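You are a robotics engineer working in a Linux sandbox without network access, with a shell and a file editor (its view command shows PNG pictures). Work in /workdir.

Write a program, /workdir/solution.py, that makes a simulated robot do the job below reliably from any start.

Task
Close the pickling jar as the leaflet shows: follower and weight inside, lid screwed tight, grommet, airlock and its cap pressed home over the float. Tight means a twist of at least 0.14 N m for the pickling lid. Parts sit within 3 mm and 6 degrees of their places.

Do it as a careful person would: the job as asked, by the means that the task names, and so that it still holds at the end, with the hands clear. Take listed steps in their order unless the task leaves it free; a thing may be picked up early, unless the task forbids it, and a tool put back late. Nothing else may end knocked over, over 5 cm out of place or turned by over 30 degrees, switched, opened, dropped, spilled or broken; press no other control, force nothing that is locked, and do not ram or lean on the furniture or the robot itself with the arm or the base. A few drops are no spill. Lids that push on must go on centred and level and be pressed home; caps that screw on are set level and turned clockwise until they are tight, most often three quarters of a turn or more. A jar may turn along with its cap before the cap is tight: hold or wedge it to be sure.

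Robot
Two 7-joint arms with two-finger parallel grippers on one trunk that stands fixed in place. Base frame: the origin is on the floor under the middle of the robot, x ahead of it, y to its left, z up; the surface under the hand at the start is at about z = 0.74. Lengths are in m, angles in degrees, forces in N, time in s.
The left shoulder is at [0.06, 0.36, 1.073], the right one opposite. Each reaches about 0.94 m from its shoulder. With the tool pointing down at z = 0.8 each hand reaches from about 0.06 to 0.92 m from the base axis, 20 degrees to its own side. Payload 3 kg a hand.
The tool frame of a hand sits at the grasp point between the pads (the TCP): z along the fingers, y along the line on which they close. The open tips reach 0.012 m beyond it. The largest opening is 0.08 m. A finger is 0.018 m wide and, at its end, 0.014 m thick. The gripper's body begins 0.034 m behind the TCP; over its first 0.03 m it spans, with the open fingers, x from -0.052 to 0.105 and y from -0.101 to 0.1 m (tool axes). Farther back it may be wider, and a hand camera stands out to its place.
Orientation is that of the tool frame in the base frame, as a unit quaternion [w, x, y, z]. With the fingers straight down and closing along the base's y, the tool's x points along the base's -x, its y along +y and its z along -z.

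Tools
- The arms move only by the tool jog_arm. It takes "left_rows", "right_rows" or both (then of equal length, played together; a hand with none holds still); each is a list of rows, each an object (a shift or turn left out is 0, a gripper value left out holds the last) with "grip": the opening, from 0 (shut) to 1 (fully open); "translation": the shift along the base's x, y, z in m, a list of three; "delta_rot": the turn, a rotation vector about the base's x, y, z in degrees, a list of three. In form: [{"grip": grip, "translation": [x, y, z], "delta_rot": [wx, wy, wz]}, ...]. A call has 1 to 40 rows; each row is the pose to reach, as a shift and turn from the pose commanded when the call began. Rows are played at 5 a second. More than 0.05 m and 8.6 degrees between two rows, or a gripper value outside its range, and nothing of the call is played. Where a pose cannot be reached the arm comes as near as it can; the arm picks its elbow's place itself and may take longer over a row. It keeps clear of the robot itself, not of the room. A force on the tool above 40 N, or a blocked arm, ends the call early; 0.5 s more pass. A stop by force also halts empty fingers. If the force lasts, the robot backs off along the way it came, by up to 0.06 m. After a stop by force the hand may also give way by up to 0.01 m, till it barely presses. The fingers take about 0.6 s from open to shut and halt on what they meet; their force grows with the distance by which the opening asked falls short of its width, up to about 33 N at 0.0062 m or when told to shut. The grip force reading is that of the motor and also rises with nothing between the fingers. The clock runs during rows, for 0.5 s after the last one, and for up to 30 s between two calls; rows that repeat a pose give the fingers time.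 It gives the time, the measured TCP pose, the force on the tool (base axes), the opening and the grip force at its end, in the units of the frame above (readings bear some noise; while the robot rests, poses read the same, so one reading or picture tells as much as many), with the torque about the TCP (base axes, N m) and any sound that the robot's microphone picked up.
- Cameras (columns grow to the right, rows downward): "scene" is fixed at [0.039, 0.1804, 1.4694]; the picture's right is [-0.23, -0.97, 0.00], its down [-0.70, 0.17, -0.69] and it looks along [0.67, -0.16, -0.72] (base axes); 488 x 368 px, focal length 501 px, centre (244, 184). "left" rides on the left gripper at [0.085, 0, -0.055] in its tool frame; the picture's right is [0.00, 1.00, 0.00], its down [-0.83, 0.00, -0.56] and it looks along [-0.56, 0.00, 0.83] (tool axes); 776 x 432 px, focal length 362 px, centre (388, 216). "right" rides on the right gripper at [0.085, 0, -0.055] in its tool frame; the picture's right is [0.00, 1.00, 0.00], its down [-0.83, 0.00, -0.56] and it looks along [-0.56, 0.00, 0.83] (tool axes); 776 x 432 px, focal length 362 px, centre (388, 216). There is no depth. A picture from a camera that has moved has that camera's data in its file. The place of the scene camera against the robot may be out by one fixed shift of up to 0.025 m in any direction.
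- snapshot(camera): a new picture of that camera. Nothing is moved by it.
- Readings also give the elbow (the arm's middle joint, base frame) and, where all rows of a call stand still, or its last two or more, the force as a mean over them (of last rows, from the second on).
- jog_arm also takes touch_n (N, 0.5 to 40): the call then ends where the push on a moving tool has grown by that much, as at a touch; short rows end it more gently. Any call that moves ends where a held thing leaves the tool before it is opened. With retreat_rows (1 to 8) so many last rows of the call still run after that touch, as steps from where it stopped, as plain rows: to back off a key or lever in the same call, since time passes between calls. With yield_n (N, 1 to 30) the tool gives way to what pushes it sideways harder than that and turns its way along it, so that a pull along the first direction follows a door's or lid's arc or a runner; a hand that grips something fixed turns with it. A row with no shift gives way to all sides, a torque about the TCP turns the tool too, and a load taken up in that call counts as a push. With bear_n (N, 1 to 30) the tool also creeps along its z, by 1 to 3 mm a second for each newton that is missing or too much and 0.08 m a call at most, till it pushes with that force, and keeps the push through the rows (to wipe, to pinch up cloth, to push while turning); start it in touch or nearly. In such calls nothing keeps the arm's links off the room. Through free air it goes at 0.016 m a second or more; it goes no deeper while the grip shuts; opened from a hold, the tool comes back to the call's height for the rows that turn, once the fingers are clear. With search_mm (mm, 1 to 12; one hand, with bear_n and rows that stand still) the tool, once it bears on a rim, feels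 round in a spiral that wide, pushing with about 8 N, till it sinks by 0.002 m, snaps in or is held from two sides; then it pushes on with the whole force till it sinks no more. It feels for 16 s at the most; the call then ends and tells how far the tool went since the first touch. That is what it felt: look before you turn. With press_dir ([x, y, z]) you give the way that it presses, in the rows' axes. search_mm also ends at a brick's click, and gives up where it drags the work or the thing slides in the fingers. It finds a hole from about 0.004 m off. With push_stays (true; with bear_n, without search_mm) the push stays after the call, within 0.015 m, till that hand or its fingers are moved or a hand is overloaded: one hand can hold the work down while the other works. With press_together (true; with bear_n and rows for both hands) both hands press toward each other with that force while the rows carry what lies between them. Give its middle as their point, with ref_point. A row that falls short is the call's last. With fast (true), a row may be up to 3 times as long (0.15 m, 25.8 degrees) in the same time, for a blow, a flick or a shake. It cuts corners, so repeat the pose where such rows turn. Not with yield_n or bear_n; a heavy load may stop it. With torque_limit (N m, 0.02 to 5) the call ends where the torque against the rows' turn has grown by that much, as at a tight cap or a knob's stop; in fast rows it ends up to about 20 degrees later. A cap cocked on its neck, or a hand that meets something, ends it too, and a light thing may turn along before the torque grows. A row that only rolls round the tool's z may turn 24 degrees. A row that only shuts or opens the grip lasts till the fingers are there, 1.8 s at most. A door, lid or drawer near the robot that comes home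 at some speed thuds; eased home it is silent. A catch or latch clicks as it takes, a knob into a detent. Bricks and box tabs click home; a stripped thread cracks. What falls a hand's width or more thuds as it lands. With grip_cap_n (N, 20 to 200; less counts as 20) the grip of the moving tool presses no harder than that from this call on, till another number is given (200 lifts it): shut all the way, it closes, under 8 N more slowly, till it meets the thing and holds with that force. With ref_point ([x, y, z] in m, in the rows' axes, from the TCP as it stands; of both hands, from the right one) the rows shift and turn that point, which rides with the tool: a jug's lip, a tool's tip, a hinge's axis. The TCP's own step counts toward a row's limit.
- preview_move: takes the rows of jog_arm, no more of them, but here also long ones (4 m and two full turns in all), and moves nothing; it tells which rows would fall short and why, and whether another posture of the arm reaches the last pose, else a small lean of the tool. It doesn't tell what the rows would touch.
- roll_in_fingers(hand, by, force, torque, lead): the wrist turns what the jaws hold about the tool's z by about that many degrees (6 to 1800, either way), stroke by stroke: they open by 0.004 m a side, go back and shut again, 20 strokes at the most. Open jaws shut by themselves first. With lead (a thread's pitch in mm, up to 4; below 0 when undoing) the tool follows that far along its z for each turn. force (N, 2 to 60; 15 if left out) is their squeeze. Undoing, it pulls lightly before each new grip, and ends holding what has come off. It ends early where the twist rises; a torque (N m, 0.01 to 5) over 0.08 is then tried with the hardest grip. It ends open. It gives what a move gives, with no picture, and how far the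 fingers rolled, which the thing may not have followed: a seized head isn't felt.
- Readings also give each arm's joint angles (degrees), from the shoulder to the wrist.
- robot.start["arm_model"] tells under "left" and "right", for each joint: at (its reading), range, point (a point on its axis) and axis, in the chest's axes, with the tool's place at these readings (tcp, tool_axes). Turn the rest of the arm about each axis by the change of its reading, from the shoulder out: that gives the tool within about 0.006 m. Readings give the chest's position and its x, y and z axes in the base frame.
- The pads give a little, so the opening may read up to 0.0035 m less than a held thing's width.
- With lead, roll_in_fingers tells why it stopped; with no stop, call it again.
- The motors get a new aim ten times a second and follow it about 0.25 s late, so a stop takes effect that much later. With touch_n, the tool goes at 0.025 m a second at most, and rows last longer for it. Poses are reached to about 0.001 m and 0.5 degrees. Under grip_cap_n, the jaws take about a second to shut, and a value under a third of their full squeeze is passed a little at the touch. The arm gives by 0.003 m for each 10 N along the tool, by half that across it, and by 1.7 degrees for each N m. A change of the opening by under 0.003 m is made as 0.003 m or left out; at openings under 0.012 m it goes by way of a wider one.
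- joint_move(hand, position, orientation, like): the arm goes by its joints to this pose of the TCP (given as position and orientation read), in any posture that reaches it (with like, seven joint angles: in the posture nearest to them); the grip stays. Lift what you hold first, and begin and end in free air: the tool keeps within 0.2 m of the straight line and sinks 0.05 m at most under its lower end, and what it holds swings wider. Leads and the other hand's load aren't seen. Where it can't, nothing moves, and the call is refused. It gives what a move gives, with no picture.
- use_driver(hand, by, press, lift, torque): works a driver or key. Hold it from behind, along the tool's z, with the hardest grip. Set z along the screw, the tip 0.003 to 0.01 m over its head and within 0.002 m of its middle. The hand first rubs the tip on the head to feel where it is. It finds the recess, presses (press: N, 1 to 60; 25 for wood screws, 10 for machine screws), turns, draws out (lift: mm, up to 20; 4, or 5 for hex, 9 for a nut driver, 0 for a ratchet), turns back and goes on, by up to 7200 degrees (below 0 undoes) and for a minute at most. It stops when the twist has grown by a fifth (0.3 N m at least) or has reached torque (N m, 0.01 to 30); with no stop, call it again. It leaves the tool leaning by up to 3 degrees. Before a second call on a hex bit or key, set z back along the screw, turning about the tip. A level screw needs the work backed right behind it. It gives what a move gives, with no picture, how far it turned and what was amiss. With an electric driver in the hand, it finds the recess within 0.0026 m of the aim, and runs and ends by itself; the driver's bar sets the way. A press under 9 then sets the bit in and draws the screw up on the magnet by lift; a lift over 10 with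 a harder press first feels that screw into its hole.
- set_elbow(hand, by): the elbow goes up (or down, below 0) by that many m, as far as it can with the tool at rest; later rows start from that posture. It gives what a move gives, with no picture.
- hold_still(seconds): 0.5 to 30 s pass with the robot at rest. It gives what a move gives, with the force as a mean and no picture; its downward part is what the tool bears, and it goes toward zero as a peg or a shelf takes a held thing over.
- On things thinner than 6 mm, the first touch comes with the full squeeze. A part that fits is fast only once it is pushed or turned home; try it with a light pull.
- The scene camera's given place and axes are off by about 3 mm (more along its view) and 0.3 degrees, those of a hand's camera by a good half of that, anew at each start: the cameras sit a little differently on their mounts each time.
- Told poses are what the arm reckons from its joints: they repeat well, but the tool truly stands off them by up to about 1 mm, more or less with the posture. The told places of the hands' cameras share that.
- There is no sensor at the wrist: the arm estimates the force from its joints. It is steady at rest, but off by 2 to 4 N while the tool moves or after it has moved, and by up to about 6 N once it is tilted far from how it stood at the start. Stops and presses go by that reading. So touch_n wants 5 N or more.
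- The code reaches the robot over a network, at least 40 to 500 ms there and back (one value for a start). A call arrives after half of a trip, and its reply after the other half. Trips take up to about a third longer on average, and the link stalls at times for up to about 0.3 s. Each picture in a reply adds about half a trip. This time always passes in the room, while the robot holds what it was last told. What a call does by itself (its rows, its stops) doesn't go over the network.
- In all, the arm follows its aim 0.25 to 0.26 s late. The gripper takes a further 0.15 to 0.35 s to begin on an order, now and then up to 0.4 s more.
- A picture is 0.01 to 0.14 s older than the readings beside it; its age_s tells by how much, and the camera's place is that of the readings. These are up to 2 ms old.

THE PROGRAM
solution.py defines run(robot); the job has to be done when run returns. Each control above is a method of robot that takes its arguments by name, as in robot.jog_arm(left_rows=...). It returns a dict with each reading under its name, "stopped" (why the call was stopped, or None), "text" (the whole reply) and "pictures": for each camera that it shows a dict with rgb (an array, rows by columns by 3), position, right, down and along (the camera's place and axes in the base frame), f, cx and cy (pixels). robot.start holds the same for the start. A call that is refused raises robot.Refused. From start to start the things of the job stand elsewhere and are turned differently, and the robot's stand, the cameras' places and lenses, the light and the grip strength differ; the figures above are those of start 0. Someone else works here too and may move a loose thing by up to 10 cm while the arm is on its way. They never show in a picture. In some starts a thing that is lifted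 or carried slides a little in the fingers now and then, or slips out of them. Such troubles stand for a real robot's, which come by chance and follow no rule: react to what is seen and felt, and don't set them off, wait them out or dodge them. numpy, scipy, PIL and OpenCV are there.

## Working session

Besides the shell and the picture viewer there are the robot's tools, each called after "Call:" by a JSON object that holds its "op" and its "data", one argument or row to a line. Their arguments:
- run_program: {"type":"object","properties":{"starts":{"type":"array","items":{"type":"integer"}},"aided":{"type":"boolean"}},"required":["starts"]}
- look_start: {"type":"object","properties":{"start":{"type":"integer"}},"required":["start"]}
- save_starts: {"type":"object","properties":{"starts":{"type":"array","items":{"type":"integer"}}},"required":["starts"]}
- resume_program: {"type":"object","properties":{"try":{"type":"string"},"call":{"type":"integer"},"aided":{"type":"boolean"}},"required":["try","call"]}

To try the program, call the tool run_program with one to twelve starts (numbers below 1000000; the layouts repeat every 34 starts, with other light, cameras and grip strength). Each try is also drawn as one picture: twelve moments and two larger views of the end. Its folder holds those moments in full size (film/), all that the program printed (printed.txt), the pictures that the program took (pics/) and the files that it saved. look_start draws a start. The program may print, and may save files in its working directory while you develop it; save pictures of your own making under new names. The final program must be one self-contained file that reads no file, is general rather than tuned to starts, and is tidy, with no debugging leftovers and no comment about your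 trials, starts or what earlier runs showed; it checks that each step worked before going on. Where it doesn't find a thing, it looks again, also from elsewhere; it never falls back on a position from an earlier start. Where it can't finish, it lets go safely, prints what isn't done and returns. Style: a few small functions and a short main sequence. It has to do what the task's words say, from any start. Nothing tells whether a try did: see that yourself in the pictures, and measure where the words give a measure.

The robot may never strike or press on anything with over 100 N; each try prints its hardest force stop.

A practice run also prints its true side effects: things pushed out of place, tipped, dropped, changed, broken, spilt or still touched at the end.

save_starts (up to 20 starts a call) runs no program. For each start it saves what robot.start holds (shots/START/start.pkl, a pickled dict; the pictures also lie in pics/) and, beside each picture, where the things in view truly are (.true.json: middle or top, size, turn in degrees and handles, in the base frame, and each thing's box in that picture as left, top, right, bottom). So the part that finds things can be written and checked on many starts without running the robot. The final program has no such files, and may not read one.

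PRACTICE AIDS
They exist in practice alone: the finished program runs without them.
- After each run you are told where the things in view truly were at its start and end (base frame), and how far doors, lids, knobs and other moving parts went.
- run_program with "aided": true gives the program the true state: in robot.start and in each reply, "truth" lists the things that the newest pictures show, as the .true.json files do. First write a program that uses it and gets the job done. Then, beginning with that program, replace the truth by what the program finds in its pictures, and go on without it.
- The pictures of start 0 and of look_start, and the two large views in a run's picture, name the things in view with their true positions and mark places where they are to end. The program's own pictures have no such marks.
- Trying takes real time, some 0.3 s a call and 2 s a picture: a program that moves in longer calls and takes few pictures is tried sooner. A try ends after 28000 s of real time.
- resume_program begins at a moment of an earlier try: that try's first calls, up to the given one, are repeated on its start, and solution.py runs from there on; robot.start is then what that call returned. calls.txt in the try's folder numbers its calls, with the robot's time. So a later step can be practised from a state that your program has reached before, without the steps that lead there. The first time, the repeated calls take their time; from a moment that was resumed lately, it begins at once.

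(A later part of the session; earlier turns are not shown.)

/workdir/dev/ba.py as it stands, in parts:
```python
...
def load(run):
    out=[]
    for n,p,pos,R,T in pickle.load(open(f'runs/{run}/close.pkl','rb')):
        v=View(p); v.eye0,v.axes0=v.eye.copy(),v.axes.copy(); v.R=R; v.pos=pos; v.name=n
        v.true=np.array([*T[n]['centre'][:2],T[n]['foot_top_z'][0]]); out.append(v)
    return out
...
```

Call:
{"op": "run_program", "data": {
  "starts": [0,8,10,3,13,5],
  "aided": true
}}

```text
start 0: the program ran to its end; ended at 424 s after 264 calls; force stops 0; side effects: pj grommet on the floor; pj airlock on the floor; pj bell is still touched; picture: runs/017_start0/film.png
truly, at the start (base frame, m): pickling jar middle [0.406, 0.051, 0.81], turned 76.0 degrees; pickle follower middle [0.862, -0.045, 0.755], turned 150.0 degrees; pickling weight middle [0.674, -0.09, 0.749], turned 67.0 degrees; airlock float middle [0.612, -0.1, 0.755], turned 87.0 degrees; pickling lid middle [0.571, -0.025, 0.751], turned 78.0 degrees; rubber grommet middle [0.714, -0.03, 0.749], turned 114.0 degrees; airlock middle [0.456, -0.107, 0.777], turned 148.0 degrees; airlock cap middle [0.583, 0.069, 0.746], turned -121.0 degrees; pickling jar leaflet middle [0.636, -0.288, 0.873], turned -179.0 degrees; drying block middle [0.456, -0.107, 0.75], turned 148.0 degrees
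truly, at the end (base frame, m): pickling jar middle [0.408, 0.053, 0.81], turned 63.0 degrees; pickle follower middle [0.409, 0.054, 0.863], turned -104.0 degrees; pickling weight middle [0.409, 0.053, 0.861], turned 169.0 degrees; airlock float middle [0.251, -0.419, 1.281], turned 45.0 degrees; pickling lid middle [0.408, 0.053, 0.878], turned 48.0 degrees; rubber grommet middle [0.442, 0.936, 0.016], turned 57.0 degrees; airlock middle [0.464, 0.922, 0.016], turned 57.0 degrees; airlock cap middle [0.583, 0.069, 0.746], turned -121.0 degrees
Not done: the float caught on the way in

start 8: the program ran to its end; ended at 423 s after 254 calls; force stops 0; side effects: none; picture: runs/017_start8/film.png
truly, at the start (base frame, m): pickling jar middle [0.826, -0.104, 0.81], turned -105.0 degrees; pickle follower middle [0.857, 0.088, 0.755], turned 171.0 degrees; pickling weight middle [0.504, 0.096, 0.749], turned 47.0 degrees; airlock float middle [0.638, 0.066, 0.755], turned 128.0 degrees; pickling lid middle [0.708, 0.017, 0.751], turned 109.0 degrees; rubber grommet middle [0.496, -0.147, 0.749], turned 24.0 degrees; airlock middle [0.581, -0.136, 0.777], turned -165.0 degrees; airlock cap middle [0.447, -0.054, 0.746], turned -24.0 degrees; pickling jar leaflet middle [0.678, -0.318, 0.873], turned -171.0 degrees; drying block middle [0.581, -0.136, 0.75], turned -165.0 degrees
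truly, at the end (base frame, m): pickling jar middle [0.799, -0.116, 0.81], turned 152.0 degrees; pickle follower middle [0.799, -0.117, 0.863], turned 152.0 degrees; pickling weight middle [0.799, -0.116, 0.861], turned 9.0 degrees; airlock float middle [0.638, 0.066, 0.755], turned 128.0 degrees; pickling lid middle [0.799, -0.116, 0.878], turned 55.0 degrees; rubber grommet middle [0.799, -0.116, 0.89], turned 94.0 degrees; airlock middle [0.581, -0.137, 0.777], turned 175.0 degrees; airlock cap middle [0.447, -0.054, 0.746], turned -24.0 degrees
Not done: stopped in row 4 (right hand): the held thing left the tool; the commanded pose is now the measured one

start 10: the program ran to its end; ended at 541 s after 305 calls; force stops 0; side effects: none; picture: runs/017_start10/film.png
truly, at the start (base frame, m): pickling jar middle [0.78, -0.111, 0.81], turned -99.0 degrees; pickle follower middle [0.839, 0.078, 0.755], turned -164.0 degrees; pickling weight middle [0.634, -0.152, 0.749], turned 164.0 degrees; airlock float middle [0.501, -0.187, 0.755], turned -167.0 degrees; pickling lid middle [0.702, 0.071, 0.751], turned 31.0 degrees; rubber grommet middle [0.491, -0.022, 0.749], turned 59.0 degrees; airlock middle [0.548, -0.112, 0.777], turned 147.0 degrees; airlock cap middle [0.678, -0.074, 0.746], turned -16.0 degrees; pickling jar leaflet middle [0.725, -0.374, 0.873], turned 178.0 degrees; drying block middle [0.548, -0.112, 0.75], turned 147.0 degrees
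truly, at the end (base frame, m): pickling jar middle [0.782, -0.112, 0.81], turned -127.0 degrees; pickle follower middle [0.782, -0.113, 0.863], turned -67.0 degrees; pickling weight middle [0.782, -0.113, 0.861], turned -136.0 degrees; airlock float middle [0.783, -0.113, 0.929], turned -80.0 degrees; pickling lid middle [0.782, -0.112, 0.878], turned -2.0 degrees; rubber grommet middle [0.782, -0.112, 0.89], turned 83.0 degrees; airlock middle [0.782, -0.112, 0.916], turned -132.0 degrees; airlock cap middle [0.782, -0.112, 0.946], turned 78.0 degrees

start 3: the program ran to its end; ended at 166 s after 88 calls; force stops 0; side effects: none; picture: runs/017_start3/film.png
truly, at the start (base frame, m): pickling jar middle [0.641, 0.03, 0.81], turned -138.0 degrees; pickle follower middle [0.494, 0.02, 0.755], turned -140.0 degrees; pickling weight middle [0.361, 0.055, 0.749], turned -77.0 degrees; airlock float middle [0.644, -0.061, 0.755], turned -52.0 degrees; pickling lid middle [0.842, 0.063, 0.751], turned -98.0 degrees; rubber grommet middle [0.699, 0.119, 0.749], turned 172.0 degrees; airlock middle [0.437, -0.088, 0.777], turned -176.0 degrees; airlock cap middle [0.344, -0.016, 0.746], turned 33.0 degrees; pickling jar leaflet middle [0.627, -0.297, 0.873], turned -175.0 degrees; drying block middle [0.437, -0.088, 0.75], turned -176.0 degrees
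truly, at the end (base frame, m): pickling jar middle [0.641, 0.03, 0.81], turned -138.0 degrees; pickle follower middle [0.64, 0.03, 0.863], turned -39.0 degrees; pickling weight middle [0.64, 0.03, 0.861], turned -7.0 degrees; airlock float middle [0.644, -0.061, 0.755], turned -52.0 degrees; pickling lid middle [0.842, 0.063, 0.751], turned -98.0 degrees; rubber grommet middle [0.699, 0.119, 0.749], turned 172.0 degrees; airlock middle [0.437, -0.088, 0.777], turned -176.0 degrees; airlock cap middle [0.344, -0.016, 0.746], turned 33.0 degrees
Not done: the fingers met something beside the lid

start 13: the program ran to its end; ended at 28 s after 14 calls; force stops 0; side effects: none; picture: runs/017_start13/film.png
truly, at the start (base frame, m): pickling jar middle [0.691, -0.145, 0.81], turned -97.0 degrees; pickle follower middle [0.868, -0.045, 0.755], turned 84.0 degrees; pickling weight middle [0.791, -0.147, 0.749], turned 123.0 degrees; airlock float middle [0.767, -0.246, 0.755], turned -153.0 degrees; pickling lid middle [0.536, -0.059, 0.751], turned 26.0 degrees; rubber grommet middle [0.718, -0.03, 0.749], turned -92.0 degrees; airlock middle [0.551, -0.174, 0.777], turned 158.0 degrees; airlock cap middle [0.498, 0.044, 0.746], turned -30.0 degrees; pickling jar leaflet middle [0.747, -0.421, 0.873], turned -167.0 degrees; drying block middle [0.551, -0.174, 0.75], turned 158.0 degrees
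truly, at the end (base frame, m): pickling jar middle [0.691, -0.145, 0.81], turned -97.0 degrees; pickle follower middle [0.868, -0.045, 0.755], turned 84.0 degrees; pickling weight middle [0.791, -0.147, 0.749], turned 123.0 degrees; airlock float middle [0.767, -0.246, 0.755], turned -153.0 degrees; pickling lid middle [0.536, -0.059, 0.751], turned 26.0 degrees; rubber grommet middle [0.718, -0.03, 0.749], turned -92.0 degrees; airlock middle [0.551, -0.174, 0.777], turned 158.0 degrees; airlock cap middle [0.498, 0.044, 0.746], turned -30.0 degrees
Not done: the follower could not be picked up

start 5: the program ran to its end; ended at 506 s after 322 calls; force stops 0; side effects: none; picture: runs/017_start5/film.png
truly, at the start (base frame, m): pickling jar middle [0.555, -0.202, 0.81], turned -120.0 degrees; pickle follower middle [0.482, -0.065, 0.755], turned -101.0 degrees; pickling weight middle [0.725, -0.183, 0.749], turned -85.0 degrees; airlock float middle [0.542, -0.023, 0.755], turned -121.0 degrees; pickling lid middle [0.379, 0.049, 0.751], turned 121.0 degrees; rubber grommet middle [0.61, -0.095, 0.749], turned -141.0 degrees; airlock middle [0.432, -0.183, 0.777], turned 156.0 degrees; airlock cap middle [0.299, -0.122, 0.746], turned 63.0 degrees; pickling jar leaflet middle [0.513, -0.435, 0.873], turned -178.0 degrees; drying block middle [0.432, -0.183, 0.75], turned 156.0 degrees
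truly, at the end (base frame, m): pickling jar middle [0.561, -0.205, 0.81], turned -135.0 degrees; pickle follower middle [0.56, -0.205, 0.863], turned 169.0 degrees; airlock float middle [0.562, -0.205, 0.929], turned 139.0 degrees; pickling lid middle [0.561, -0.205, 0.878], turned 21.0 degrees; rubber grommet middle [0.561, -0.206, 0.89], turned -65.0 degrees; airlock middle [0.561, -0.206, 0.916], turned 68.0 degrees; airlock cap middle [0.561, -0.206, 0.946], turned -17.0 degrees
```

```bash
cd /workdir; grep -n '>>\|!!\|heard' runs/017_start0/log.txt | cut -c1-220 | head -80
```

```text
28:>> bring_jar_near
29:>> fetch follower
30:>> free_place follower gap 45 right yaw 166 tilt 30
31:>> take follower gap 45 right yaw 166 tilt 30
43:>> set_down
56:>> calibrate
72:>> take follower gap 32 right yaw 22 tilt 0
84:>> line_up follower
92:>> drop_in follower
102:>> fetch weight
103:>> take weight gap 25 right yaw 24 tilt 0
115:>> line_up weight
123:>> drop_in weight
133:>> fetch lid
134:>> take lid gap 30 right yaw 70 tilt 0
146:>> line_up lid
154:>> screw_on lid
210:>> fetch grommet
211:>> take grommet gap 39 right yaw 27 tilt 0
223:>> line_up grommet
231:>> push_on grommet
251:>> fetch airlock
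252:>> take airlock gap 25 right yaw 42 tilt 0
264:>> line_up airlock
272:>> push_on airlock
287:#238 384.6 r [0.4148, 0.0495, 0.9688] yaw 139.8 tilt 0.4,-0.3 F [-2.0, -6.2, 29.5] Tz -0.08 w 0.0206 g 3.1 {'bear_n': 30} heard: snap
292:>> fetch float
293:>> take float gap 35 right yaw 43 tilt 0
305:>> line_up float
313:>> drop_in float
318:!! TROUBLE drop_in the float caught on the way in
319:#263 420.0 r [0.4121, 0.0494, 1.0897] yaw 139.1 tilt 1.1,-0.0 F [1.2, -0.8, -3.3] Tz -0.32 w 0.0189 g 19.2  heard: thud, thud
320:#264 424.4 r [0.2505, -0.419, 1.3033] yaw -0.2 tilt -0.1,-0.1 F [0.9, -0.5, -1.6] Tz 0.01 w 0.0189 g 19.3  heard: thud, thud
```

View /workdir/runs/017_start0/film.png

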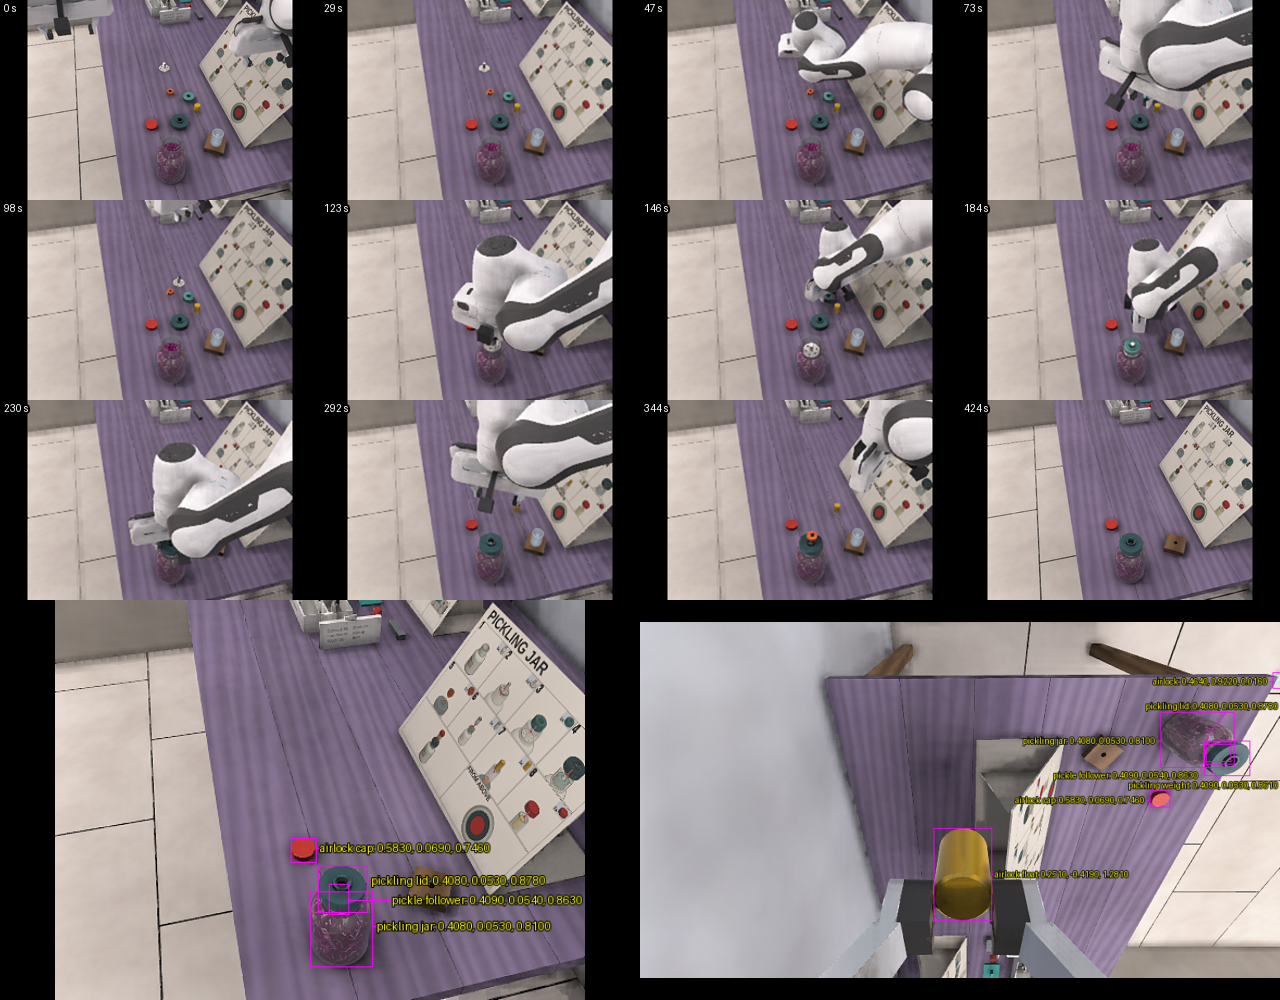

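```bash
cd /workdir && sed -n '210,321p' runs/017_start0/log.txt | cut -c1-230
```

```text
>> fetch grommet
>> take grommet gap 39 right yaw 27 tilt 0
#173 291.9 r [0.4277, 0.0382, 1.0298] yaw -30.7 tilt -0.2,0.3 F [-0.2, -0.4, -1.6] Tz -0.2 w 0.0741 g 0.0 
#174 294.5 r [0.7093, -0.0282, 1.0299] yaw 27.4 tilt 0.4,-0.1 F [0.5, -0.9, -0.9] Tz -0.06 w 0.0421 g 0.1 
#175 297.3 r [0.7112, -0.0289, 0.8124] yaw 26.6 tilt 0.2,0.2 F [0.5, -0.2, 1.1] Tz -0.12 w 0.0421 g 0.0 
#177 snap
     match grommet x1 [ 0.7139 -0.0302  0.74  ] d [ 3.8 -1.6  0. ] lean 0.0 clar 1.65 col 0.87 | truth err [-0.1 -0.2  0. ] tilt 0
#178 300.8 r [0.7139, -0.0306, 0.7744] yaw 27.1 tilt -0.1,-0.1 F [0.7, -0.2, 0.5] Tz 0.01 w 0.0421 g 0.1 {'touch_n': 7}
#179 301.8 r [0.7137, -0.0304, 0.7685] yaw 27.1 tilt -0.1,-0.1 F [1.2, -0.8, 1.0] Tz -0.03 w 0.0421 g 0.0 {'touch_n': 7}
#180 302.6 r [0.7141, -0.0297, 0.7656] yaw 27.1 tilt -0.2,-0.1 F [0.4, -1.4, 1.1] Tz -0.05 w 0.0421 g 0.0 {'touch_n': 7}
#181 303.4 r [0.7141, -0.0302, 0.7625] yaw 27.1 tilt 0.2,0.2 F [0.9, -0.9, -0.1] Tz -0.04 w 0.0421 g 0.0 {'touch_n': 7}
#182 305.2 r [0.7141, -0.0303, 0.7626] yaw 26.7 tilt 0.2,0.2 F [1.2, -0.6, -0.3] Tz 0.03 w 0.0224 g 3.3 {'grip_cap_n': 20}
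#183 306.6 r [0.7142, -0.03, 0.787] yaw 26.7 tilt 0.1,0.2 F [1.8, -0.7, -1.9] Tz 0.13 w 0.0224 g 2.9 
>> line_up grommet
#184 309.0 r [0.7139, -0.0301, 1.0302] yaw 26.7 tilt 0.2,-0.1 F [0.5, -0.7, -0.6] Tz -0.16 w 0.0224 g 3.2 
#185 312.8 r [0.3865, 0.0669, 1.0301] yaw 140.3 tilt 0.1,-0.3 F [2.1, -1.6, -0.4] Tz 0.08 w 0.0224 g 3.4 
#186 314.1 r [0.3872, 0.0673, 0.9513] yaw 139.8 tilt -0.1,0.3 F [0.5, -2.2, 0.6] Tz 0.09 w 0.0224 g 3.2 
#188 snap
     match lid x1 [0.4084 0.0529 0.8674] d [2.4 2.  0.4] lean 0.0 clar 0.98 col 0.89 | truth err [ 0.4 -0.1  0.4] tilt 0
     match grommet x1 [0.383  0.0709 0.9255] d [ 5.6 -0.3 -3.3] lean -2.4 clar 0.91 col 0.92 | truth err [-4.7  3.7 -3.5] tilt 0
     match lid x1 [0.4084 0.0529 0.8673] d [-0.   0.   0.3] lean 0.0 clar 0.98 col 0.89 | truth err [ 0.4 -0.1  0.4] tilt 0
>> push_on grommet
#189 318.1 r [0.4112, 0.0502, 0.9287] yaw 139.8 tilt 2.3,0.0 F [0.4, -1.1, -0.8] Tz -0.03 w 0.0224 g 2.9 {'touch_n': 7}
#190 319.9 r [0.4116, 0.0497, 0.9226] yaw 139.8 tilt 2.3,0.0 F [0.7, -1.0, 1.3] Tz -0.04 w 0.0254 g 11.3 {'touch_n': 7}
#191 320.6 r [0.4116, 0.0498, 0.9187] yaw 139.8 tilt 2.3,0.0 F [1.5, -0.4, 0.9] Tz -0.06 w 0.0254 g 11.2 {'touch_n': 7}
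#192 321.4 r [0.4115, 0.05, 0.9164] yaw 139.8 tilt 2.7,-0.3 F [0.8, -0.8, 0.8] Tz -0.03 w 0.0254 g 12.0 {'touch_n': 7}
#193 323.0 r [0.4119, 0.0499, 0.9116] yaw 139.8 tilt 2.4,0.1 F [0.5, -0.3, 0.5] Tz -0.05 w 0.0254 g 11.3 {'touch_n': 6} stopped in row 5 (right hand): the force on the tool changed by as much as was asked; the commanded pose now l
#194 324.4 r [0.4119, 0.0499, 0.9116] yaw 139.8 tilt 2.3,0.0 F [0.6, -0.3, 0.3] Tz -0.06 w 0.0374 g 0.0 {'grip_cap_n': 200}
#195 325.9 r [0.4118, 0.0498, 0.9473] yaw 139.8 tilt 2.3,0.0 F [0.3, -1.4, -2.2] Tz -0.11 w 0.0374 g 0.0 
#196 327.2 r [0.4087, 0.0522, 0.9365] yaw 139.8 tilt 0.0,0.0 F [1.3, -1.2, -0.2] Tz -0.12 w 0.0 g 25.8 
#197 328.2 r [0.4078, 0.0537, 0.9291] yaw 139.8 tilt 0.0,0.0 F [1.0, -1.5, 1.0] Tz -0.17 w 0.0 g 25.5 {'touch_n': 7}
#198 329.2 r [0.4086, 0.0528, 0.924] yaw 139.8 tilt 0.0,0.1 F [0.3, -1.0, 0.6] Tz -0.1 w 0.0 g 25.4 {'touch_n': 7}
#199 330.0 r [0.4087, 0.053, 0.9199] yaw 139.8 tilt 0.0,0.1 F [1.3, -1.3, 0.1] Tz -0.14 w 0.0 g 25.9 {'touch_n': 7}
#200 330.8 r [0.409, 0.053, 0.919] yaw 139.8 tilt 0.0,0.0 F [0.7, -2.1, 3.0] Tz -0.15 w 0.0 g 25.8 {'touch_n': 7}
#201 332.0 r [0.4087, 0.0533, 0.919] yaw 139.8 tilt 0.1,0.1 F [1.8, -1.7, 0.6] Tz -0.16 w 0.0 g 25.5 {'touch_n': 6} stopped in row 3 (right hand): the force on the tool changed by as much as was asked; the commanded pose now lies 
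#202 333.8 r [0.4088, 0.0534, 0.9189] yaw 139.6 tilt 0.1,-0.1 F [-0.8, -3.4, 13.8] Tz -0.18 w 0.0 g 25.7 {'bear_n': 15}
#203 335.6 r [0.4091, 0.054, 0.919] yaw 139.6 tilt 0.3,-0.1 F [-4.0, -7.5, 28.8] Tz -0.2 w 0.0 g 25.8 {'bear_n': 30}
#204 337.2 r [0.4082, 0.0524, 0.9393] yaw 139.8 tilt 0.0,0.0 F [1.1, -0.3, -3.3] Tz -0.31 w 0.0 g 25.6 
#205 338.0 r [0.3899, 0.0692, 0.9397] yaw 139.7 tilt 0.1,-0.0 F [2.9, -2.0, -1.2] Tz 0.03 w 0.0 g 25.8 
#207 snap
     match grommet x1 [0.4141 0.0491 0.8901] d [ 5.8 -3.9  9.1] lean 0.0 clar 1.44 col 0.89 | truth err [0.1 0.1 1.1] tilt 0
>> fetch airlock
>> take airlock gap 25 right yaw 42 tilt 0
#208 341.0 r [0.3893, 0.0694, 1.03] yaw 139.8 tilt 0.0,0.0 F [1.3, -0.8, -2.2] Tz -0.06 w 0.0 g 25.8 
#209 344.4 r [0.4532, -0.1061, 1.0295] yaw 41.7 tilt -0.0,0.1 F [0.3, 1.0, -1.2] Tz -0.07 w 0.0502 g 0.1 
#210 346.8 r [0.4531, -0.1064, 0.8515] yaw 41.9 tilt -0.0,0.1 F [1.5, -0.9, 0.3] Tz 0.09 w 0.0502 g 0.1 
#212 snap
     match airlock x1 [ 0.4565 -0.1073  0.744 ] d [ 3.4 -1.3  0. ] lean 0.0 clar 1.44 col 0.84 | truth err [ 0.5 -0.3  0. ] tilt 0
#213 350.3 r [0.4566, -0.107, 0.813] yaw 41.9 tilt -0.0,0.0 F [1.2, -0.6, -0.3] Tz 0.08 w 0.0502 g 0.1 {'touch_n': 7}
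#214 351.3 r [0.4565, -0.1075, 0.8077] yaw 41.9 tilt -0.0,0.0 F [0.4, -0.1, 0.5] Tz -0.09 w 0.0502 g 0.0 {'touch_n': 7}
#215 352.1 r [0.4566, -0.1073, 0.8041] yaw 41.9 tilt -0.1,-0.0 F [1.8, -1.3, 1.0] Tz -0.07 w 0.0502 g 0.0 {'touch_n': 7}
#216 352.9 r [0.4565, -0.1073, 0.8014] yaw 41.9 tilt -0.0,0.0 F [1.7, -1.1, 0.7] Tz -0.13 w 0.0502 g 0.0 {'touch_n': 7}
#217 354.7 r [0.4566, -0.1073, 0.8014] yaw 41.9 tilt -0.0,0.0 F [1.9, -1.2, 0.7] Tz -0.13 w 0.0328 g 19.8 {'grip_cap_n': 20}
#218 356.1 r [0.4563, -0.1075, 0.8262] yaw 41.9 tilt -0.0,0.0 F [0.1, 0.2, -2.1] Tz -0.21 w 0.033 g 20.0 
>> line_up airlock
#219 358.1 r [0.4567, -0.1073, 1.0297] yaw 41.9 tilt -0.0,0.0 F [1.3, -1.2, -2.1] Tz 0.06 w 0.033 g 19.4 
#220 361.4 r [0.389, 0.0693, 1.0306] yaw 139.4 tilt 0.3,-0.1 F [0.1, -2.3, -0.4] Tz -0.12 w 0.033 g 19.3 
#221 362.4 r [0.3889, 0.0691, 0.9957] yaw 139.8 tilt -0.2,0.1 F [0.6, -0.7, 0.0] Tz -0.04 w 0.033 g 19.8 
#223 snap
     match grommet x1 [0.4145 0.0484 0.8924] d [ 6.1 -4.5 11.4] lean 0.0 clar 1.58 col 0.86 | truth err [ 0.5 -0.6  3.4] tilt 0
     match airlock x1 [0.389  0.0692 0.9386] d [ 0.2 -0.1 -0. ] lean -0.3 clar 0.83 col 0.99 | truth err [-0.7  0.  -0.4] tilt 0
     match grommet x1 [0.4145 0.0484 0.8922] d [-0.   0.  11.2] lean 0.0 clar 1.59 col 0.87 | truth err [ 0.5 -0.6  3.2] tilt 0
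>> push_on airlock
#224 366.4 r [0.4138, 0.0481, 0.9801] yaw 139.8 tilt 0.3,-0.1 F [0.0, -0.6, 0.1] Tz 0.02 w 0.033 g 19.7 {'touch_n': 7}
#225 367.4 r [0.4149, 0.0488, 0.9752] yaw 139.8 tilt 0.3,-0.1 F [0.6, -2.5, 0.4] Tz 0.08 w 0.033 g 19.7 {'touch_n': 7}
#226 368.2 r [0.4142, 0.0485, 0.9715] yaw 139.8 tilt 0.5,0.3 F [1.6, -1.1, 0.7] Tz 0.08 w 0.033 g 20.1 {'touch_n': 7}
#227 369.0 r [0.4141, 0.0485, 0.9681] yaw 139.8 tilt 0.3,-0.1 F [1.2, -1.5, -0.2] Tz 0.04 w 0.033 g 20.2 {'touch_n': 7}
#228 371.6 r [0.4137, 0.048, 0.9496] yaw 139.8 tilt 0.3,-0.1 F [0.0, -1.1, 0.8] Tz -0.01 w 0.033 g 19.3 {'touch_n': 6}
#229 372.8 r [0.4136, 0.0481, 0.9497] yaw 139.8 tilt 0.3,-0.1 F [0.2, -1.0, 0.5] Tz 0.0 w 0.0459 g 0.0 {'grip_cap_n': 200}
#230 374.4 r [0.4136, 0.0483, 0.9845] yaw 139.8 tilt 0.3,-0.1 F [1.4, -0.9, -1.8] Tz -0.14 w 0.0459 g 0.1 
#231 375.7 r [0.4144, 0.0484, 0.9974] yaw 139.8 tilt -0.2,0.2 F [0.7, -0.7, -1.1] Tz -0.12 w 0.0198 g 0.1 
#232 376.7 r [0.4145, 0.0485, 0.9913] yaw 139.8 tilt -0.2,0.1 F [1.3, -0.7, -0.4] Tz 0.06 w 0.0198 g 0.1 {'touch_n': 7}
#233 377.6 r [0.4147, 0.0485, 0.9846] yaw 139.8 tilt 0.3,-0.1 F [0.8, -1.1, 0.7] Tz 0.03 w 0.0198 g 0.0 {'touch_n': 7}
#234 378.4 r [0.4148, 0.0486, 0.9812] yaw 139.8 tilt -0.2,0.1 F [1.4, -0.2, 1.5] Tz 0.07 w 0.0198 g 0.0 {'touch_n': 7}
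#235 379.2 r [0.4145, 0.0479, 0.9788] yaw 139.8 tilt -0.2,0.1 F [1.5, -0.9, 0.5] Tz -0.03 w 0.0198 g 0.1 {'touch_n': 7}
#236 381.0 r [0.4145, 0.0487, 0.9704] yaw 139.8 tilt 0.3,-0.2 F [0.4, -1.4, 5.1] Tz -0.04 w 0.0202 g 0.6 {'touch_n': 6}
#237 382.8 r [0.415, 0.0489, 0.9701] yaw 139.8 tilt 0.3,-0.2 F [-0.9, -2.9, 16.0] Tz -0.02 w 0.0203 g 1.8 {'bear_n': 15}
#238 384.6 r [0.4148, 0.0495, 0.9688] yaw 139.8 tilt 0.4,-0.3 F [-2.0, -6.2, 29.5] Tz -0.08 w 0.0206 g 3.1 {'bear_n': 30} heard: snap
#239 386.2 r [0.4145, 0.0484, 0.9885] yaw 139.8 tilt 0.6,0.3 F [0.9, -0.1, -3.3] Tz -0.25 w 0.0198 g 0.0 
#240 387.0 r [0.3956, 0.0652, 0.9896] yaw 139.8 tilt 0.0,0.0 F [1.8, -1.5, -1.3] Tz -0.05 w 0.0198 g 0.0 
#242 snap
     match airlock x1 [0.415  0.0483 0.8913] d [ 0.6 -0.1  8.3] lean 0.0 clar 1.11 col 0.84 | truth err [0.  0.3 0.3] tilt 0
>> fetch float
>> take float gap 35 right yaw 43 tilt 0
#243 389.4 r [0.3956, 0.0646, 1.0297] yaw 139.8 tilt -0.1,0.0 F [0.1, -1.2, -1.8] Tz -0.22 w 0.0198 g 0.0 
#244 392.6 r [0.6092, -0.0987, 1.0297] yaw 43.4 tilt -0.3,0.2 F [0.0, -0.7, -1.1] Tz -0.14 w 0.0358 g 0.1 
#245 395.4 r [0.6082, -0.098, 0.8259] yaw 43.5 tilt 0.1,-0.2 F [1.0, -0.7, 0.7] Tz 0.04 w 0.0358 g 0.1 
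#247 snap
     match float x1 [ 0.6122 -0.1001  0.74  ] d [ 3.4 -1.8  0. ] lean 0.0 clar 1.46 col 0.71 | truth err [ 0.2 -0.1  0. ] tilt 0
#248 398.9 r [0.612, -0.1001, 0.7875] yaw 43.5 tilt 0.1,-0.2 F [0.6, -1.6, 1.2] Tz -0.11 w 0.0358 g 0.0 {'touch_n': 7}
#249 399.9 r [0.6122, -0.1, 0.7817] yaw 43.5 tilt 0.1,-0.2 F [0.2, -0.7, 0.5] Tz -0.21 w 0.0358 g 0.2 {'touch_n': 7}
#250 400.7 r [0.6122, -0.0998, 0.7776] yaw 43.5 tilt 0.0,0.5 F [1.2, -0.6, 0.4] Tz -0.19 w 0.0358 g 0.1 {'touch_n': 7}
#251 401.5 r [0.6125, -0.1006, 0.7753] yaw 43.5 tilt 0.1,-0.2 F [0.4, 0.0, -0.2] Tz -0.2 w 0.0358 g 0.1 {'touch_n': 7}
#252 403.5 r [0.6125, -0.1005, 0.7753] yaw 43.5 tilt 0.1,-0.2 F [0.3, 0.2, -0.1] Tz -0.2 w 0.0189 g 19.0 {'grip_cap_n': 20}
#253 404.9 r [0.6127, -0.1004, 0.8005] yaw 43.5 tilt 0.1,-0.2 F [0.3, -0.8, -1.4] Tz -0.18 w 0.0189 g 19.4 
>> line_up float
#254 407.1 r [0.6121, -0.1007, 1.0295] yaw 43.5 tilt -0.3,0.1 F [0.9, -0.8, -1.7] Tz -0.26 w 0.0189 g 18.9 
#255 410.2 r [0.3963, 0.0648, 1.0302] yaw 138.8 tilt 0.3,0.2 F [1.9, -1.0, -0.6] Tz -0.11 w 0.0189 g 19.4 
#256 411.1 r [0.3952, 0.0649, 1.0249] yaw 139.1 tilt 0.0,-0.3 F [0.9, -0.9, 0.6] Tz -0.06 w 0.0189 g 18.4 
#258 snap
     match airlock x1 [0.4152 0.0484 0.8911] d [ 0.8 -0.   8.1] lean 0.0 clar 1.21 col 0.61 | truth err [0.2 0.4 0.1] tilt 0
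     match float x1 [0.396  0.0648 0.9872] d [-0.6 -0.8 -2.1] lean -1.0 clar 1.27 col 0.94 | truth err [0.1 0.6 0.2] tilt 1
     match airlock x1 [0.4134 0.0491 0.8847] d [-1.8  0.7  1.7] lean 0.0 clar 0.72 col 0.61 | truth err [-1.6  1.1 -6.3] tilt 0
>> drop_in float
#259 415.1 r [0.4122, 0.0495, 0.9869] yaw 139.7 tilt 0.7,-0.0 F [-0.3, -0.4, -0.2] Tz -0.02 w 0.0189 g 19.2 {'touch_n': 7}
#260 416.3 r [0.4123, 0.0499, 0.976] yaw 139.1 tilt 0.7,-0.0 F [0.1, -2.0, 0.1] Tz -0.01 w 0.0189 g 18.8 {'touch_n': 7}
#261 417.3 r [0.4121, 0.0505, 0.9703] yaw 139.1 tilt 1.3,0.2 F [0.7, -1.7, 0.9] Tz 0.0 w 0.0189 g 18.8 {'touch_n': 7}
#262 418.4 r [0.4136, 0.0495, 0.9698] yaw 139.1 tilt 1.2,-0.2 F [0.1, -0.7, -0.7] Tz -0.02 w 0.0189 g 19.1 {'touch_n': 7} stopped in row 2 (right hand): the force on the tool changed by as much as was asked; the commanded pose now
!! TROUBLE drop_in the float caught on the way in
#263 420.0 r [0.4121, 0.0494, 1.0897] yaw 139.1 tilt 1.1,-0.0 F [1.2, -0.8, -3.3] Tz -0.32 w 0.0189 g 19.2  heard: thud, thud
#264 424.4 r [0.2505, -0.419, 1.3033] yaw -0.2 tilt -0.1,-0.1 F [0.9, -0.5, -1.6] Tz 0.01 w 0.0189 g 19.3  heard: thud, thud
END {'jar': ([0.408, 0.053, 0.81], 0), 'follower': ([0.409, 0.054, 0.863], 0), 'weight': ([0.409, 0.053, 0.861], 0), 'float': ([0.251, -0.419, 1.281], 11), 'lid': ([0.408, 0.053, 0.878], 0), 'grommet': ([0.442, 0.936, 0.016], 90),
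```

```bash
cd /workdir && ls runs/017_start0/pics | tr '\n' ' '; cat dev/mont.py
```

```text
000_left.json 000_left.png 000_right.json 000_right.png 000_scene.json 000_scene.png 006_left.json 006_left.png 010_left.json 010_left.png 013_left.json 013_left.png 017_left.json 017_left.png 024_right.json 024_right.png 038_right.json 038_right.png 053_right.json 053_right.png 057_right.json 057_right.png 061_right.json 061_right.png 064_right.json 064_right.png 071_right.json 071_right.png 085_right.json 085_right.png 096_right.json 096_right.png 102_right.json 102_right.png 115_right.json 115_right.png 125_right.json 125_right.png 131_right.json 131_right.png 144_right.json 144_right.png 205_right.json 205_right.png 211_right.json 211_right.png 223_right.json 223_right.png 243_right.json 243_right.png 249_right.json 249_right.png 261_right.json 261_right.png 281_right.json 281_right.png 286_right.json 286_right.png 298_right.json 298_right.png import sys, cv2, numpy as np
# usage: mont.py out cols scale files...
out, cols, sc = sys.argv[1], int(sys.argv[2]), float(sys.argv[3])
ims=[]
for f in sys.argv[4:]:
    im=cv2.imread(f)
    if im.shape[1]==776: im=im[::-1,::-1][:,138:638]
    im=cv2.resize(im,(int(500*sc),int(432*sc)),interpolation=cv2.INTER_CUBIC if sc>1 else cv2.INTER_AREA).copy()
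    cv2.putText(im,f.split('/')[-1][:-4],(3,im.shape[0]-5),0,0.5,(0,255,255),1); ims.append(im)
while len(ims)%cols: ims.append(ims[0]*0)
cv2.imwrite(out,np.vstack([np.hstack(ims[i:i+cols]) for i in range(0,len(ims),cols)]))
```

```bash
cd /workdir && for s in 8 3 13; do echo "=== $s"; grep -n -B12 -A3 '!!' runs/017_start$s/log.txt | cut -c1-260; done
```

```text
=== 8
288-#242 404.2 r [0.583, -0.1359, 1.0306] yaw 23.1 tilt -0.4,0.0 F [0.3, -1.2, 0.0] Tz -0.03 w 0.0503 g 0.1 
289-#243 406.6 r [0.5844, -0.1344, 0.8512] yaw 23.3 tilt 0.3,0.1 F [0.4, 0.1, -0.3] Tz 0.16 w 0.0503 g 0.1 
290-#245 snap
291-     match airlock x1 [ 0.5812 -0.1365  0.744 ] d [-2.5 -1.1  0. ] lean 0.0 clar 1.36 col 0.83 | truth err [ 0.2 -0.5  0. ] tilt 0
292-#246 410.1 r [0.5815, -0.1373, 0.8138] yaw 23.3 tilt 0.3,0.1 F [-0.2, -1.6, 0.1] Tz 0.18 w 0.0503 g 0.0 {'touch_n': 7}
293-#247 411.0 r [0.5808, -0.136, 0.8071] yaw 23.3 tilt -0.1,-0.2 F [-0.5, -0.9, 0.4] Tz 0.06 w 0.0503 g 0.0 {'touch_n': 7}
294-#248 411.8 r [0.5815, -0.1366, 0.8036] yaw 22.8 tilt -0.2,0.1 F [-0.4, -1.6, 0.9] Tz -0.06 w 0.0503 g 0.1 {'touch_n': 7}
295-#249 412.5 r [0.5815, -0.1361, 0.802] yaw 23.5 tilt -0.1,-0.0 F [-0.7, -1.4, -0.3] Tz 0.04 w 0.0503 g 0.1 {'touch_n': 7}
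296-#250 414.3 r [0.581, -0.136, 0.8019] yaw 23.4 tilt -0.1,-0.0 F [-1.6, -1.3, 1.0] Tz 0.09 w 0.0335 g 18.5 {'grip_cap_n': 20}
297-#251 415.7 r [0.581, -0.1362, 0.8272] yaw 23.4 tilt -0.1,-0.0 F [-0.1, -1.9, -0.8] Tz -0.12 w 0.0335 g 19.0 
298->> line_up airlock
299-#252 417.0 r [0.5812, -0.1366, 0.9167] yaw 23.4 tilt 0.0,0.4 F [-0.5, -0.9, -0.9] Tz 0.04 w 0.0203 g 0.0  stopped in row 4 (right hand): the held thing left the tool; the commanded pose is now the measured one
300:!! TROUBLE line_up stopped in row 4 (right hand): the held thing left the tool; the commanded pose is now the measured one
301-#253 418.8 r [0.581, -0.1369, 1.0903] yaw 23.5 tilt 0.2,0.2 F [-0.1, -1.3, -0.1] Tz 0.17 w 0.0 g 20.3 
302-#254 422.7 r [0.25, -0.4203, 1.3029] yaw -0.1 tilt -0.2,0.2 F [-0.6, -1.3, 0.1] Tz -0.11 w 0.0 g 20.1 
303-END {'jar': ([0.799, -0.116, 0.81], 0), 'follower': ([0.799, -0.117, 0.863], 0), 'weight': ([0.799, -0.116, 0.861], 0), 'float': ([0.638, 0.066, 0.755], 0), 'lid': ([0.799, -0.116, 0.878], 0), 'grommet': ([0.799, -0.116, 0.89], 0), 'airlock': ([0.581, -0.1
=== 3
106->> fetch lid
107->> free_place lid gap 17 left yaw -210 tilt 22
108->> take lid gap 17 left yaw -210 tilt 22
109-#78 135.4 r [0.6255, 0.052, 1.0901] yaw 123.8 tilt 0.2,0.3 F [0.4, 0.5, -3.4] Tz 0.01 w 0.0543 g 0.1 
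110-#79 140.7 r [0.2495, -0.4202, 1.3028] yaw -0.1 tilt -0.0,-0.1 F [2.7, 2.9, -2.1] Tz -0.07 w 0.0543 g 0.0 
111-#80 147.2 l [0.8429, 0.0634, 1.03] yaw 149.8 tilt 21.7,-0.1 F [0.3, 0.0, 0.0] Tz -0.13 w 0.08 g 0.0 
112-#81 150.3 l [0.8428, 0.0645, 0.8083] yaw 150.5 tilt 22.0,-0.1 F [1.5, -1.2, 0.9] Tz 0.06 w 0.08 g 0.0 
113-#83 snap
114-     match lid x1 [0.8407 0.062  0.74  ] d [-3.3 -1.2  0. ] lean 0.0 clar 0.68 col 0.90 | truth err [-1.3 -1.   0. ] tilt 0
115-#84 154.2 l [0.8409, 0.0625, 0.7723] yaw 150.6 tilt 22.3,-0.1 F [1.6, -0.5, 0.2] Tz -0.01 w 0.08 g 0.0 {'touch_n': 7} the left forearm leant on something, up to 11 N
116-#85 155.3 l [0.8423, 0.0619, 0.7734] yaw 150.4 tilt 22.9,0.4 F [0.9, -0.2, -0.2] Tz -0.05 w 0.08 g 0.0 {'touch_n': 7} the left forearm leant on something, up to 38 N hardest press of base, trunk or arm so far: 38 N
117-#86 156.4 l [0.8438, 0.0602, 0.7736] yaw 150.3 tilt 23.0,0.5 F [0.1, -0.8, -0.4] Tz -0.11 w 0.08 g 0.0 {'touch_n': 7} the left forearm leant on something, up to 44 N hardest press of base, trunk or arm so far: 44 N stops so far: 1 stopped in row 2 (left ha
118:!! TROUBLE take the fingers met something beside the lid
119-#87 159.3 l [0.8427, 0.0617, 1.0881] yaw 150.3 tilt 22.9,0.0 F [0.8, -0.9, -0.2] Tz -0.07 w 0.08 g 0.0  the left forearm leant on something, up to 7 N hardest press of base, trunk or arm so far: 44 N stops so far: 1
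120-#88 165.8 l [0.2499, 0.42, 1.3028] yaw 0.1 tilt -0.2,-0.1 F [1.4, -0.4, -0.5] Tz 0.1 w 0.08 g 0.0  hardest press of base, trunk or arm so far: 44 N stops so far: 1
121-END {'jar': ([0.641, 0.03, 0.81], 0), 'follower': ([0.64, 0.03, 0.863], 0), 'weight': ([0.64, 0.03, 0.861], 0), 'float': ([0.644, -0.061, 0.755], 0), 'lid': ([0.842, 0.063, 0.751], 0), 'grommet': ([0.699, 0.119, 0.749], 0), 'airlock': ([0.437, -0.088, 0.77
=== 13
17-     spot jar x4 [ 0.684 -0.128] 0.63
18-     match jar x4 [ 0.6916 -0.1461  0.74  ] d [  7.6 -18.1   0. ] lean 0.0 clar 0.46 col 0.59 | truth err [ 0.6 -1.1  0. ] tilt 0
19-     spot weight x4 [ 0.792 -0.146] 0.81
20-     match weight x4 [ 0.7913 -0.1466  0.74  ] d [-0.7 -0.6  0. ] lean 0.0 clar 1.00 col 0.61 | truth err [0.3 0.4 0. ] tilt 0
21-     spot lid x4 [ 0.534 -0.059] 0.95
22-     match lid x4 [ 0.535  -0.0592  0.74  ] d [ 1.  -0.2  0. ] lean 0.0 clar 0.89 col 0.85 | truth err [-1.  -0.2  0. ] tilt 0
23-     spot airlock x4 [ 0.552 -0.179] 0.69
24-     match airlock x4 [ 0.5511 -0.1756  0.744 ] d [-0.9  3.4  0. ] lean 0.0 clar 0.91 col 0.74 | truth err [ 0.1 -1.6  0. ] tilt 0
25-     spot follower x4 [ 0.87  -0.044] 0.89
26-     match follower x4 [ 0.8686 -0.0449  0.74  ] d [-1.4 -0.9  0. ] lean 0.0 clar 1.19 col 0.86 | truth err [0.6 0.1 0. ] tilt 0
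27->> bring_jar_near
28->> fetch follower
29:!! TROUBLE fetch the follower could not be picked up
30-#14 27.9 l [0.2498, 0.4204, 1.303] yaw -0.1 tilt 0.0,0.0 F [1.1, 0.9, -0.6] Tz 0.06 w 0.0799 g 0.1 
31-END {'jar': ([0.691, -0.145, 0.81], 0), 'follower': ([0.868, -0.045, 0.755], 0), 'weight': ([0.791, -0.147, 0.749], 0), 'float': ([0.767, -0.246, 0.755], 0), 'lid': ([0.536, -0.059, 0.751], 0), 'grommet': ([0.718, -0.03, 0.749], 0), 'airlock': ([0.551, -0.1
```

```bash
cd /workdir && ls runs/017_start3/film runs/017_start3; cat runs/017_start3/printed.txt; tail -12 runs/017_start3/calls.txt | cut -c1-200; grep -n 'leant' runs/017_start3/log.txt | cut -c100-500
```

```text
runs/017_start3:
calls.txt
film
film.png
log.txt
pics
printed.txt
solution.py

runs/017_start3/film:
00_0s.png
01_12s.png
02_29s.png
03_47s.png
04_61s.png
05_72s.png
06_86s.png
07_97s.png
08_108s.png
09_131s.png
10_150s.png
11_166s.png
Not done: the fingers met something beside the lid
77 133.2 s snapshot
78 135.4 s jog_arm
79 140.7 s jog_arm
80 147.2 s jog_arm
81 150.3 s jog_arm
82 151.5 s hold_still
83 151.7 s snapshot
84 154.2 s jog_arm
85 155.3 s jog_arm
86 156.4 s jog_arm
87 159.3 s jog_arm
88 165.8 s jog_arm
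8 g 0.0 {'touch_n': 7} the left forearm leant on something, up to 11 N
8 g 0.0 {'touch_n': 7} the left forearm leant on something, up to 38 N hardest press of base, trunk or arm so far: 38 N
8 g 0.0 {'touch_n': 7} the left forearm leant on something, up to 44 N hardest press of base, trunk or arm so far: 44 N stops so far: 1 stopped in row 2 (left hand): the arm was blocked (forearm on something outside); the commanded pose is now the measured one
8 g 0.0  the left forearm leant on something, up to 7 N hardest press of base, trunk or arm so far: 44 N stops so far: 1
```

View /workdir/runs/017_start3/film.png

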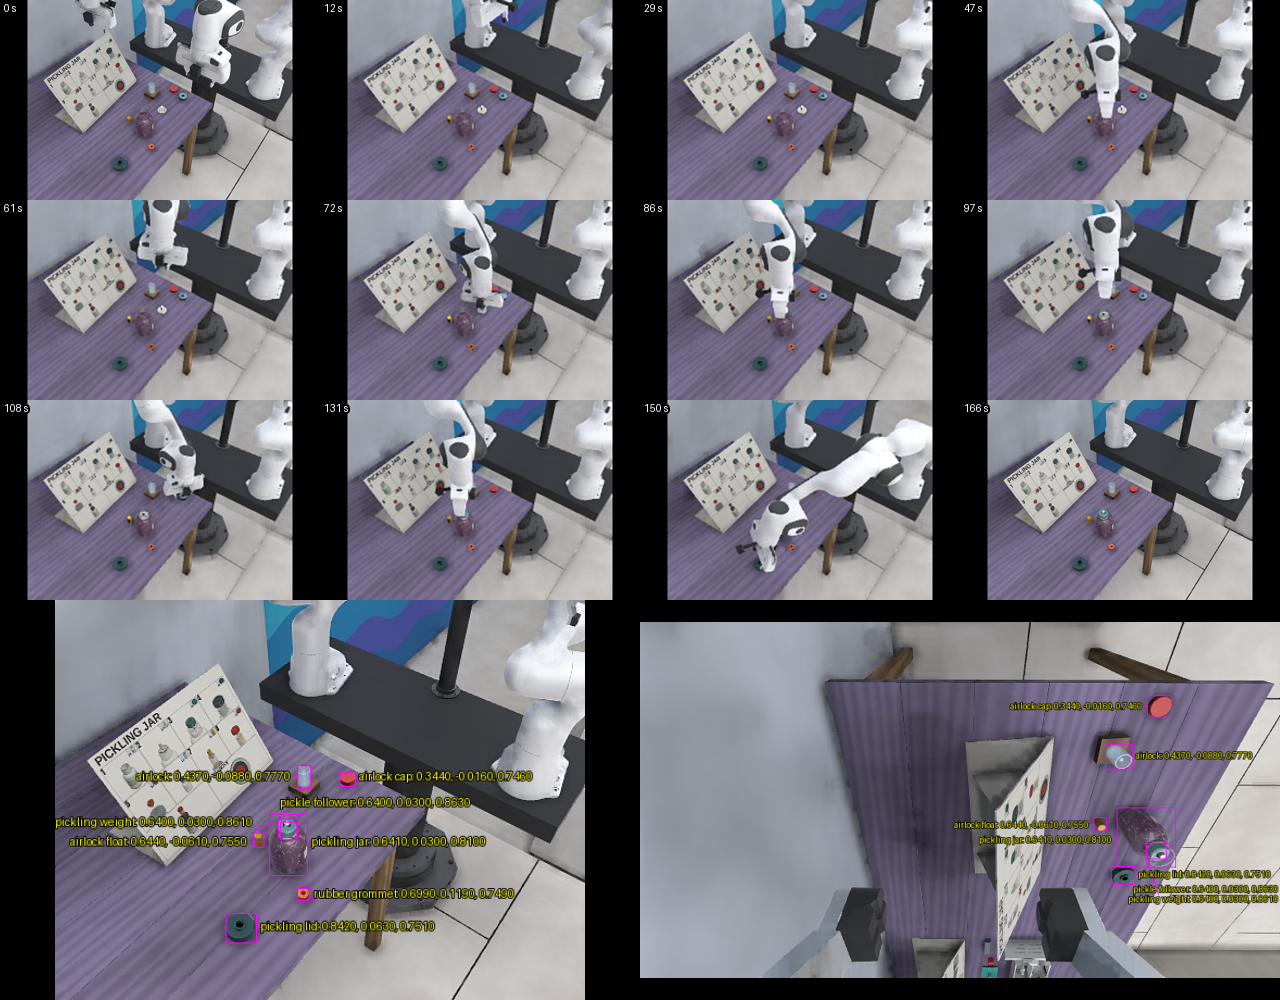

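```bash
cd /workdir && python3 -c "
import cv2
im=cv2.imread('runs/017_start3/film/10_150s.png'); print(im.shape)
cv2.imwrite('v/a.png',cv2.resize(im,None,fx=2,fy=2,interpolation=cv2.INTER_CUBIC))
import pickle
s=pickle.load(open('shots/3/start.pkl','rb'))
import pprint; pprint.pprint(s['arm_model'],width=200)
print(s['text'])
"
```

```text
(400, 640, 3)
{'left': {'at': [9.62, -10.95, 6.17, 125.61, 1.3, 65.29, 15.13],
          'axis': [[0.0, 0.0, -1.0], [0.1672, 0.9859, 0.0], [0.1873, -0.0318, -0.9818], [0.2702, 0.9626, 0.0204], [-0.8768, 0.2373, 0.4182], [0.2612, 0.9653, -0.0002], [0.0002, 0.0001, 1.0]],
          'point': [[0.06, 0.36, 0.0], [0.06, 0.36, 0.0], [0.0008, 0.37, 0.3102], [0.0787, 0.3478, 0.3258], [0.4482, 0.2459, 0.2402], [0.4482, 0.2459, 0.2402], [0.5332, 0.2229, 0.1332]],
          'range': [[-164.0, 164.0], [-99.0, 99.0], [-164.0, 164.0], [6.0, 174.0], [-164.0, 164.0], [-33.0, 179.0], [-209.0, 119.0]],
          'slides': [False, False, False, False, False, False, False],
          'tcp': [0.5331, 0.2229, 0.0332],
          'tool_axes': [[-1.0, 0.0002, 0.0002], [0.0002, 1.0, -0.0001], [-0.0002, -0.0001, -1.0]]},
 'right': {'at': [5.05, -10.35, 4.41, 120.53, 0.84, 69.77, 9.12],
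           'axis': [[0.0, 0.0, 1.0], [-0.088, 0.9961, 0.0], [-0.179, -0.0158, 0.9837], [-0.1631, 0.9865, -0.0138], [0.9266, 0.1484, -0.3455], [-0.1581, 0.9874, -0.0001], [0.0003, 0.0, -1.0]],
           'point': [[0.06, -0.36, 0.0], [0.06, -0.36, 0.0], [0.0034, -0.365, 0.3109], [0.0835, -0.3516, 0.3256], [0.4673, -0.2889, 0.2704], [0.4673, -0.2889, 0.2704], [0.5542, -0.275, 0.1634]],
           'range': [[-164.0, 164.0], [-99.0, 99.0], [-164.0, 164.0], [6.0, 174.0], [-164.0, 164.0], [-33.0, 179.0], [-209.0, 119.0]],
           'slides': [False, False, False, False, False, False, False],
           'tcp': [0.5542, -0.275, 0.0634],
           'tool_axes': [[-1.0, 0.0004, -0.0003], [0.0004, 1.0, 0.0], [0.0003, 0.0, -1.0]]}}
clock: 0.0
left_position: [0.5332, 0.2229, 1.106]
left_orientation: [0.0, 0.0, 1.0, 0.0]
left_force: [0.0, 0.0, 0.0]
left_wrist_torque: [0.0, 0.0, 0.0]
left_width: 0.08
left_grasp_force: 0.1
left_joint angles: [9.6, -11.0, 6.2, 125.6, 1.3, 65.3, 15.1]
left_elbow: [0.079, 0.348, 1.399]
right_position: [0.5544, -0.2751, 1.1364]
right_orientation: [0.0, 0.0, 1.0, 0.0]
right_force: [0.0, 0.0, 0.0]
right_wrist_torque: [0.0, 0.0, 0.0]
right_width: 0.08
right_grasp_force: 0.0
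right_joint angles: [5.1, -10.4, 4.4, 120.5, 0.8, 69.8, 9.1]
right_elbow: [0.083, -0.3522, 1.399]
chest position: [-0.0001, -0.0, 1.0729]
chest axes: [[1.0, -0.0002, 0.0], [0.0002, 1.0, 0.0], [0.0, 0.0, 1.0]]
```

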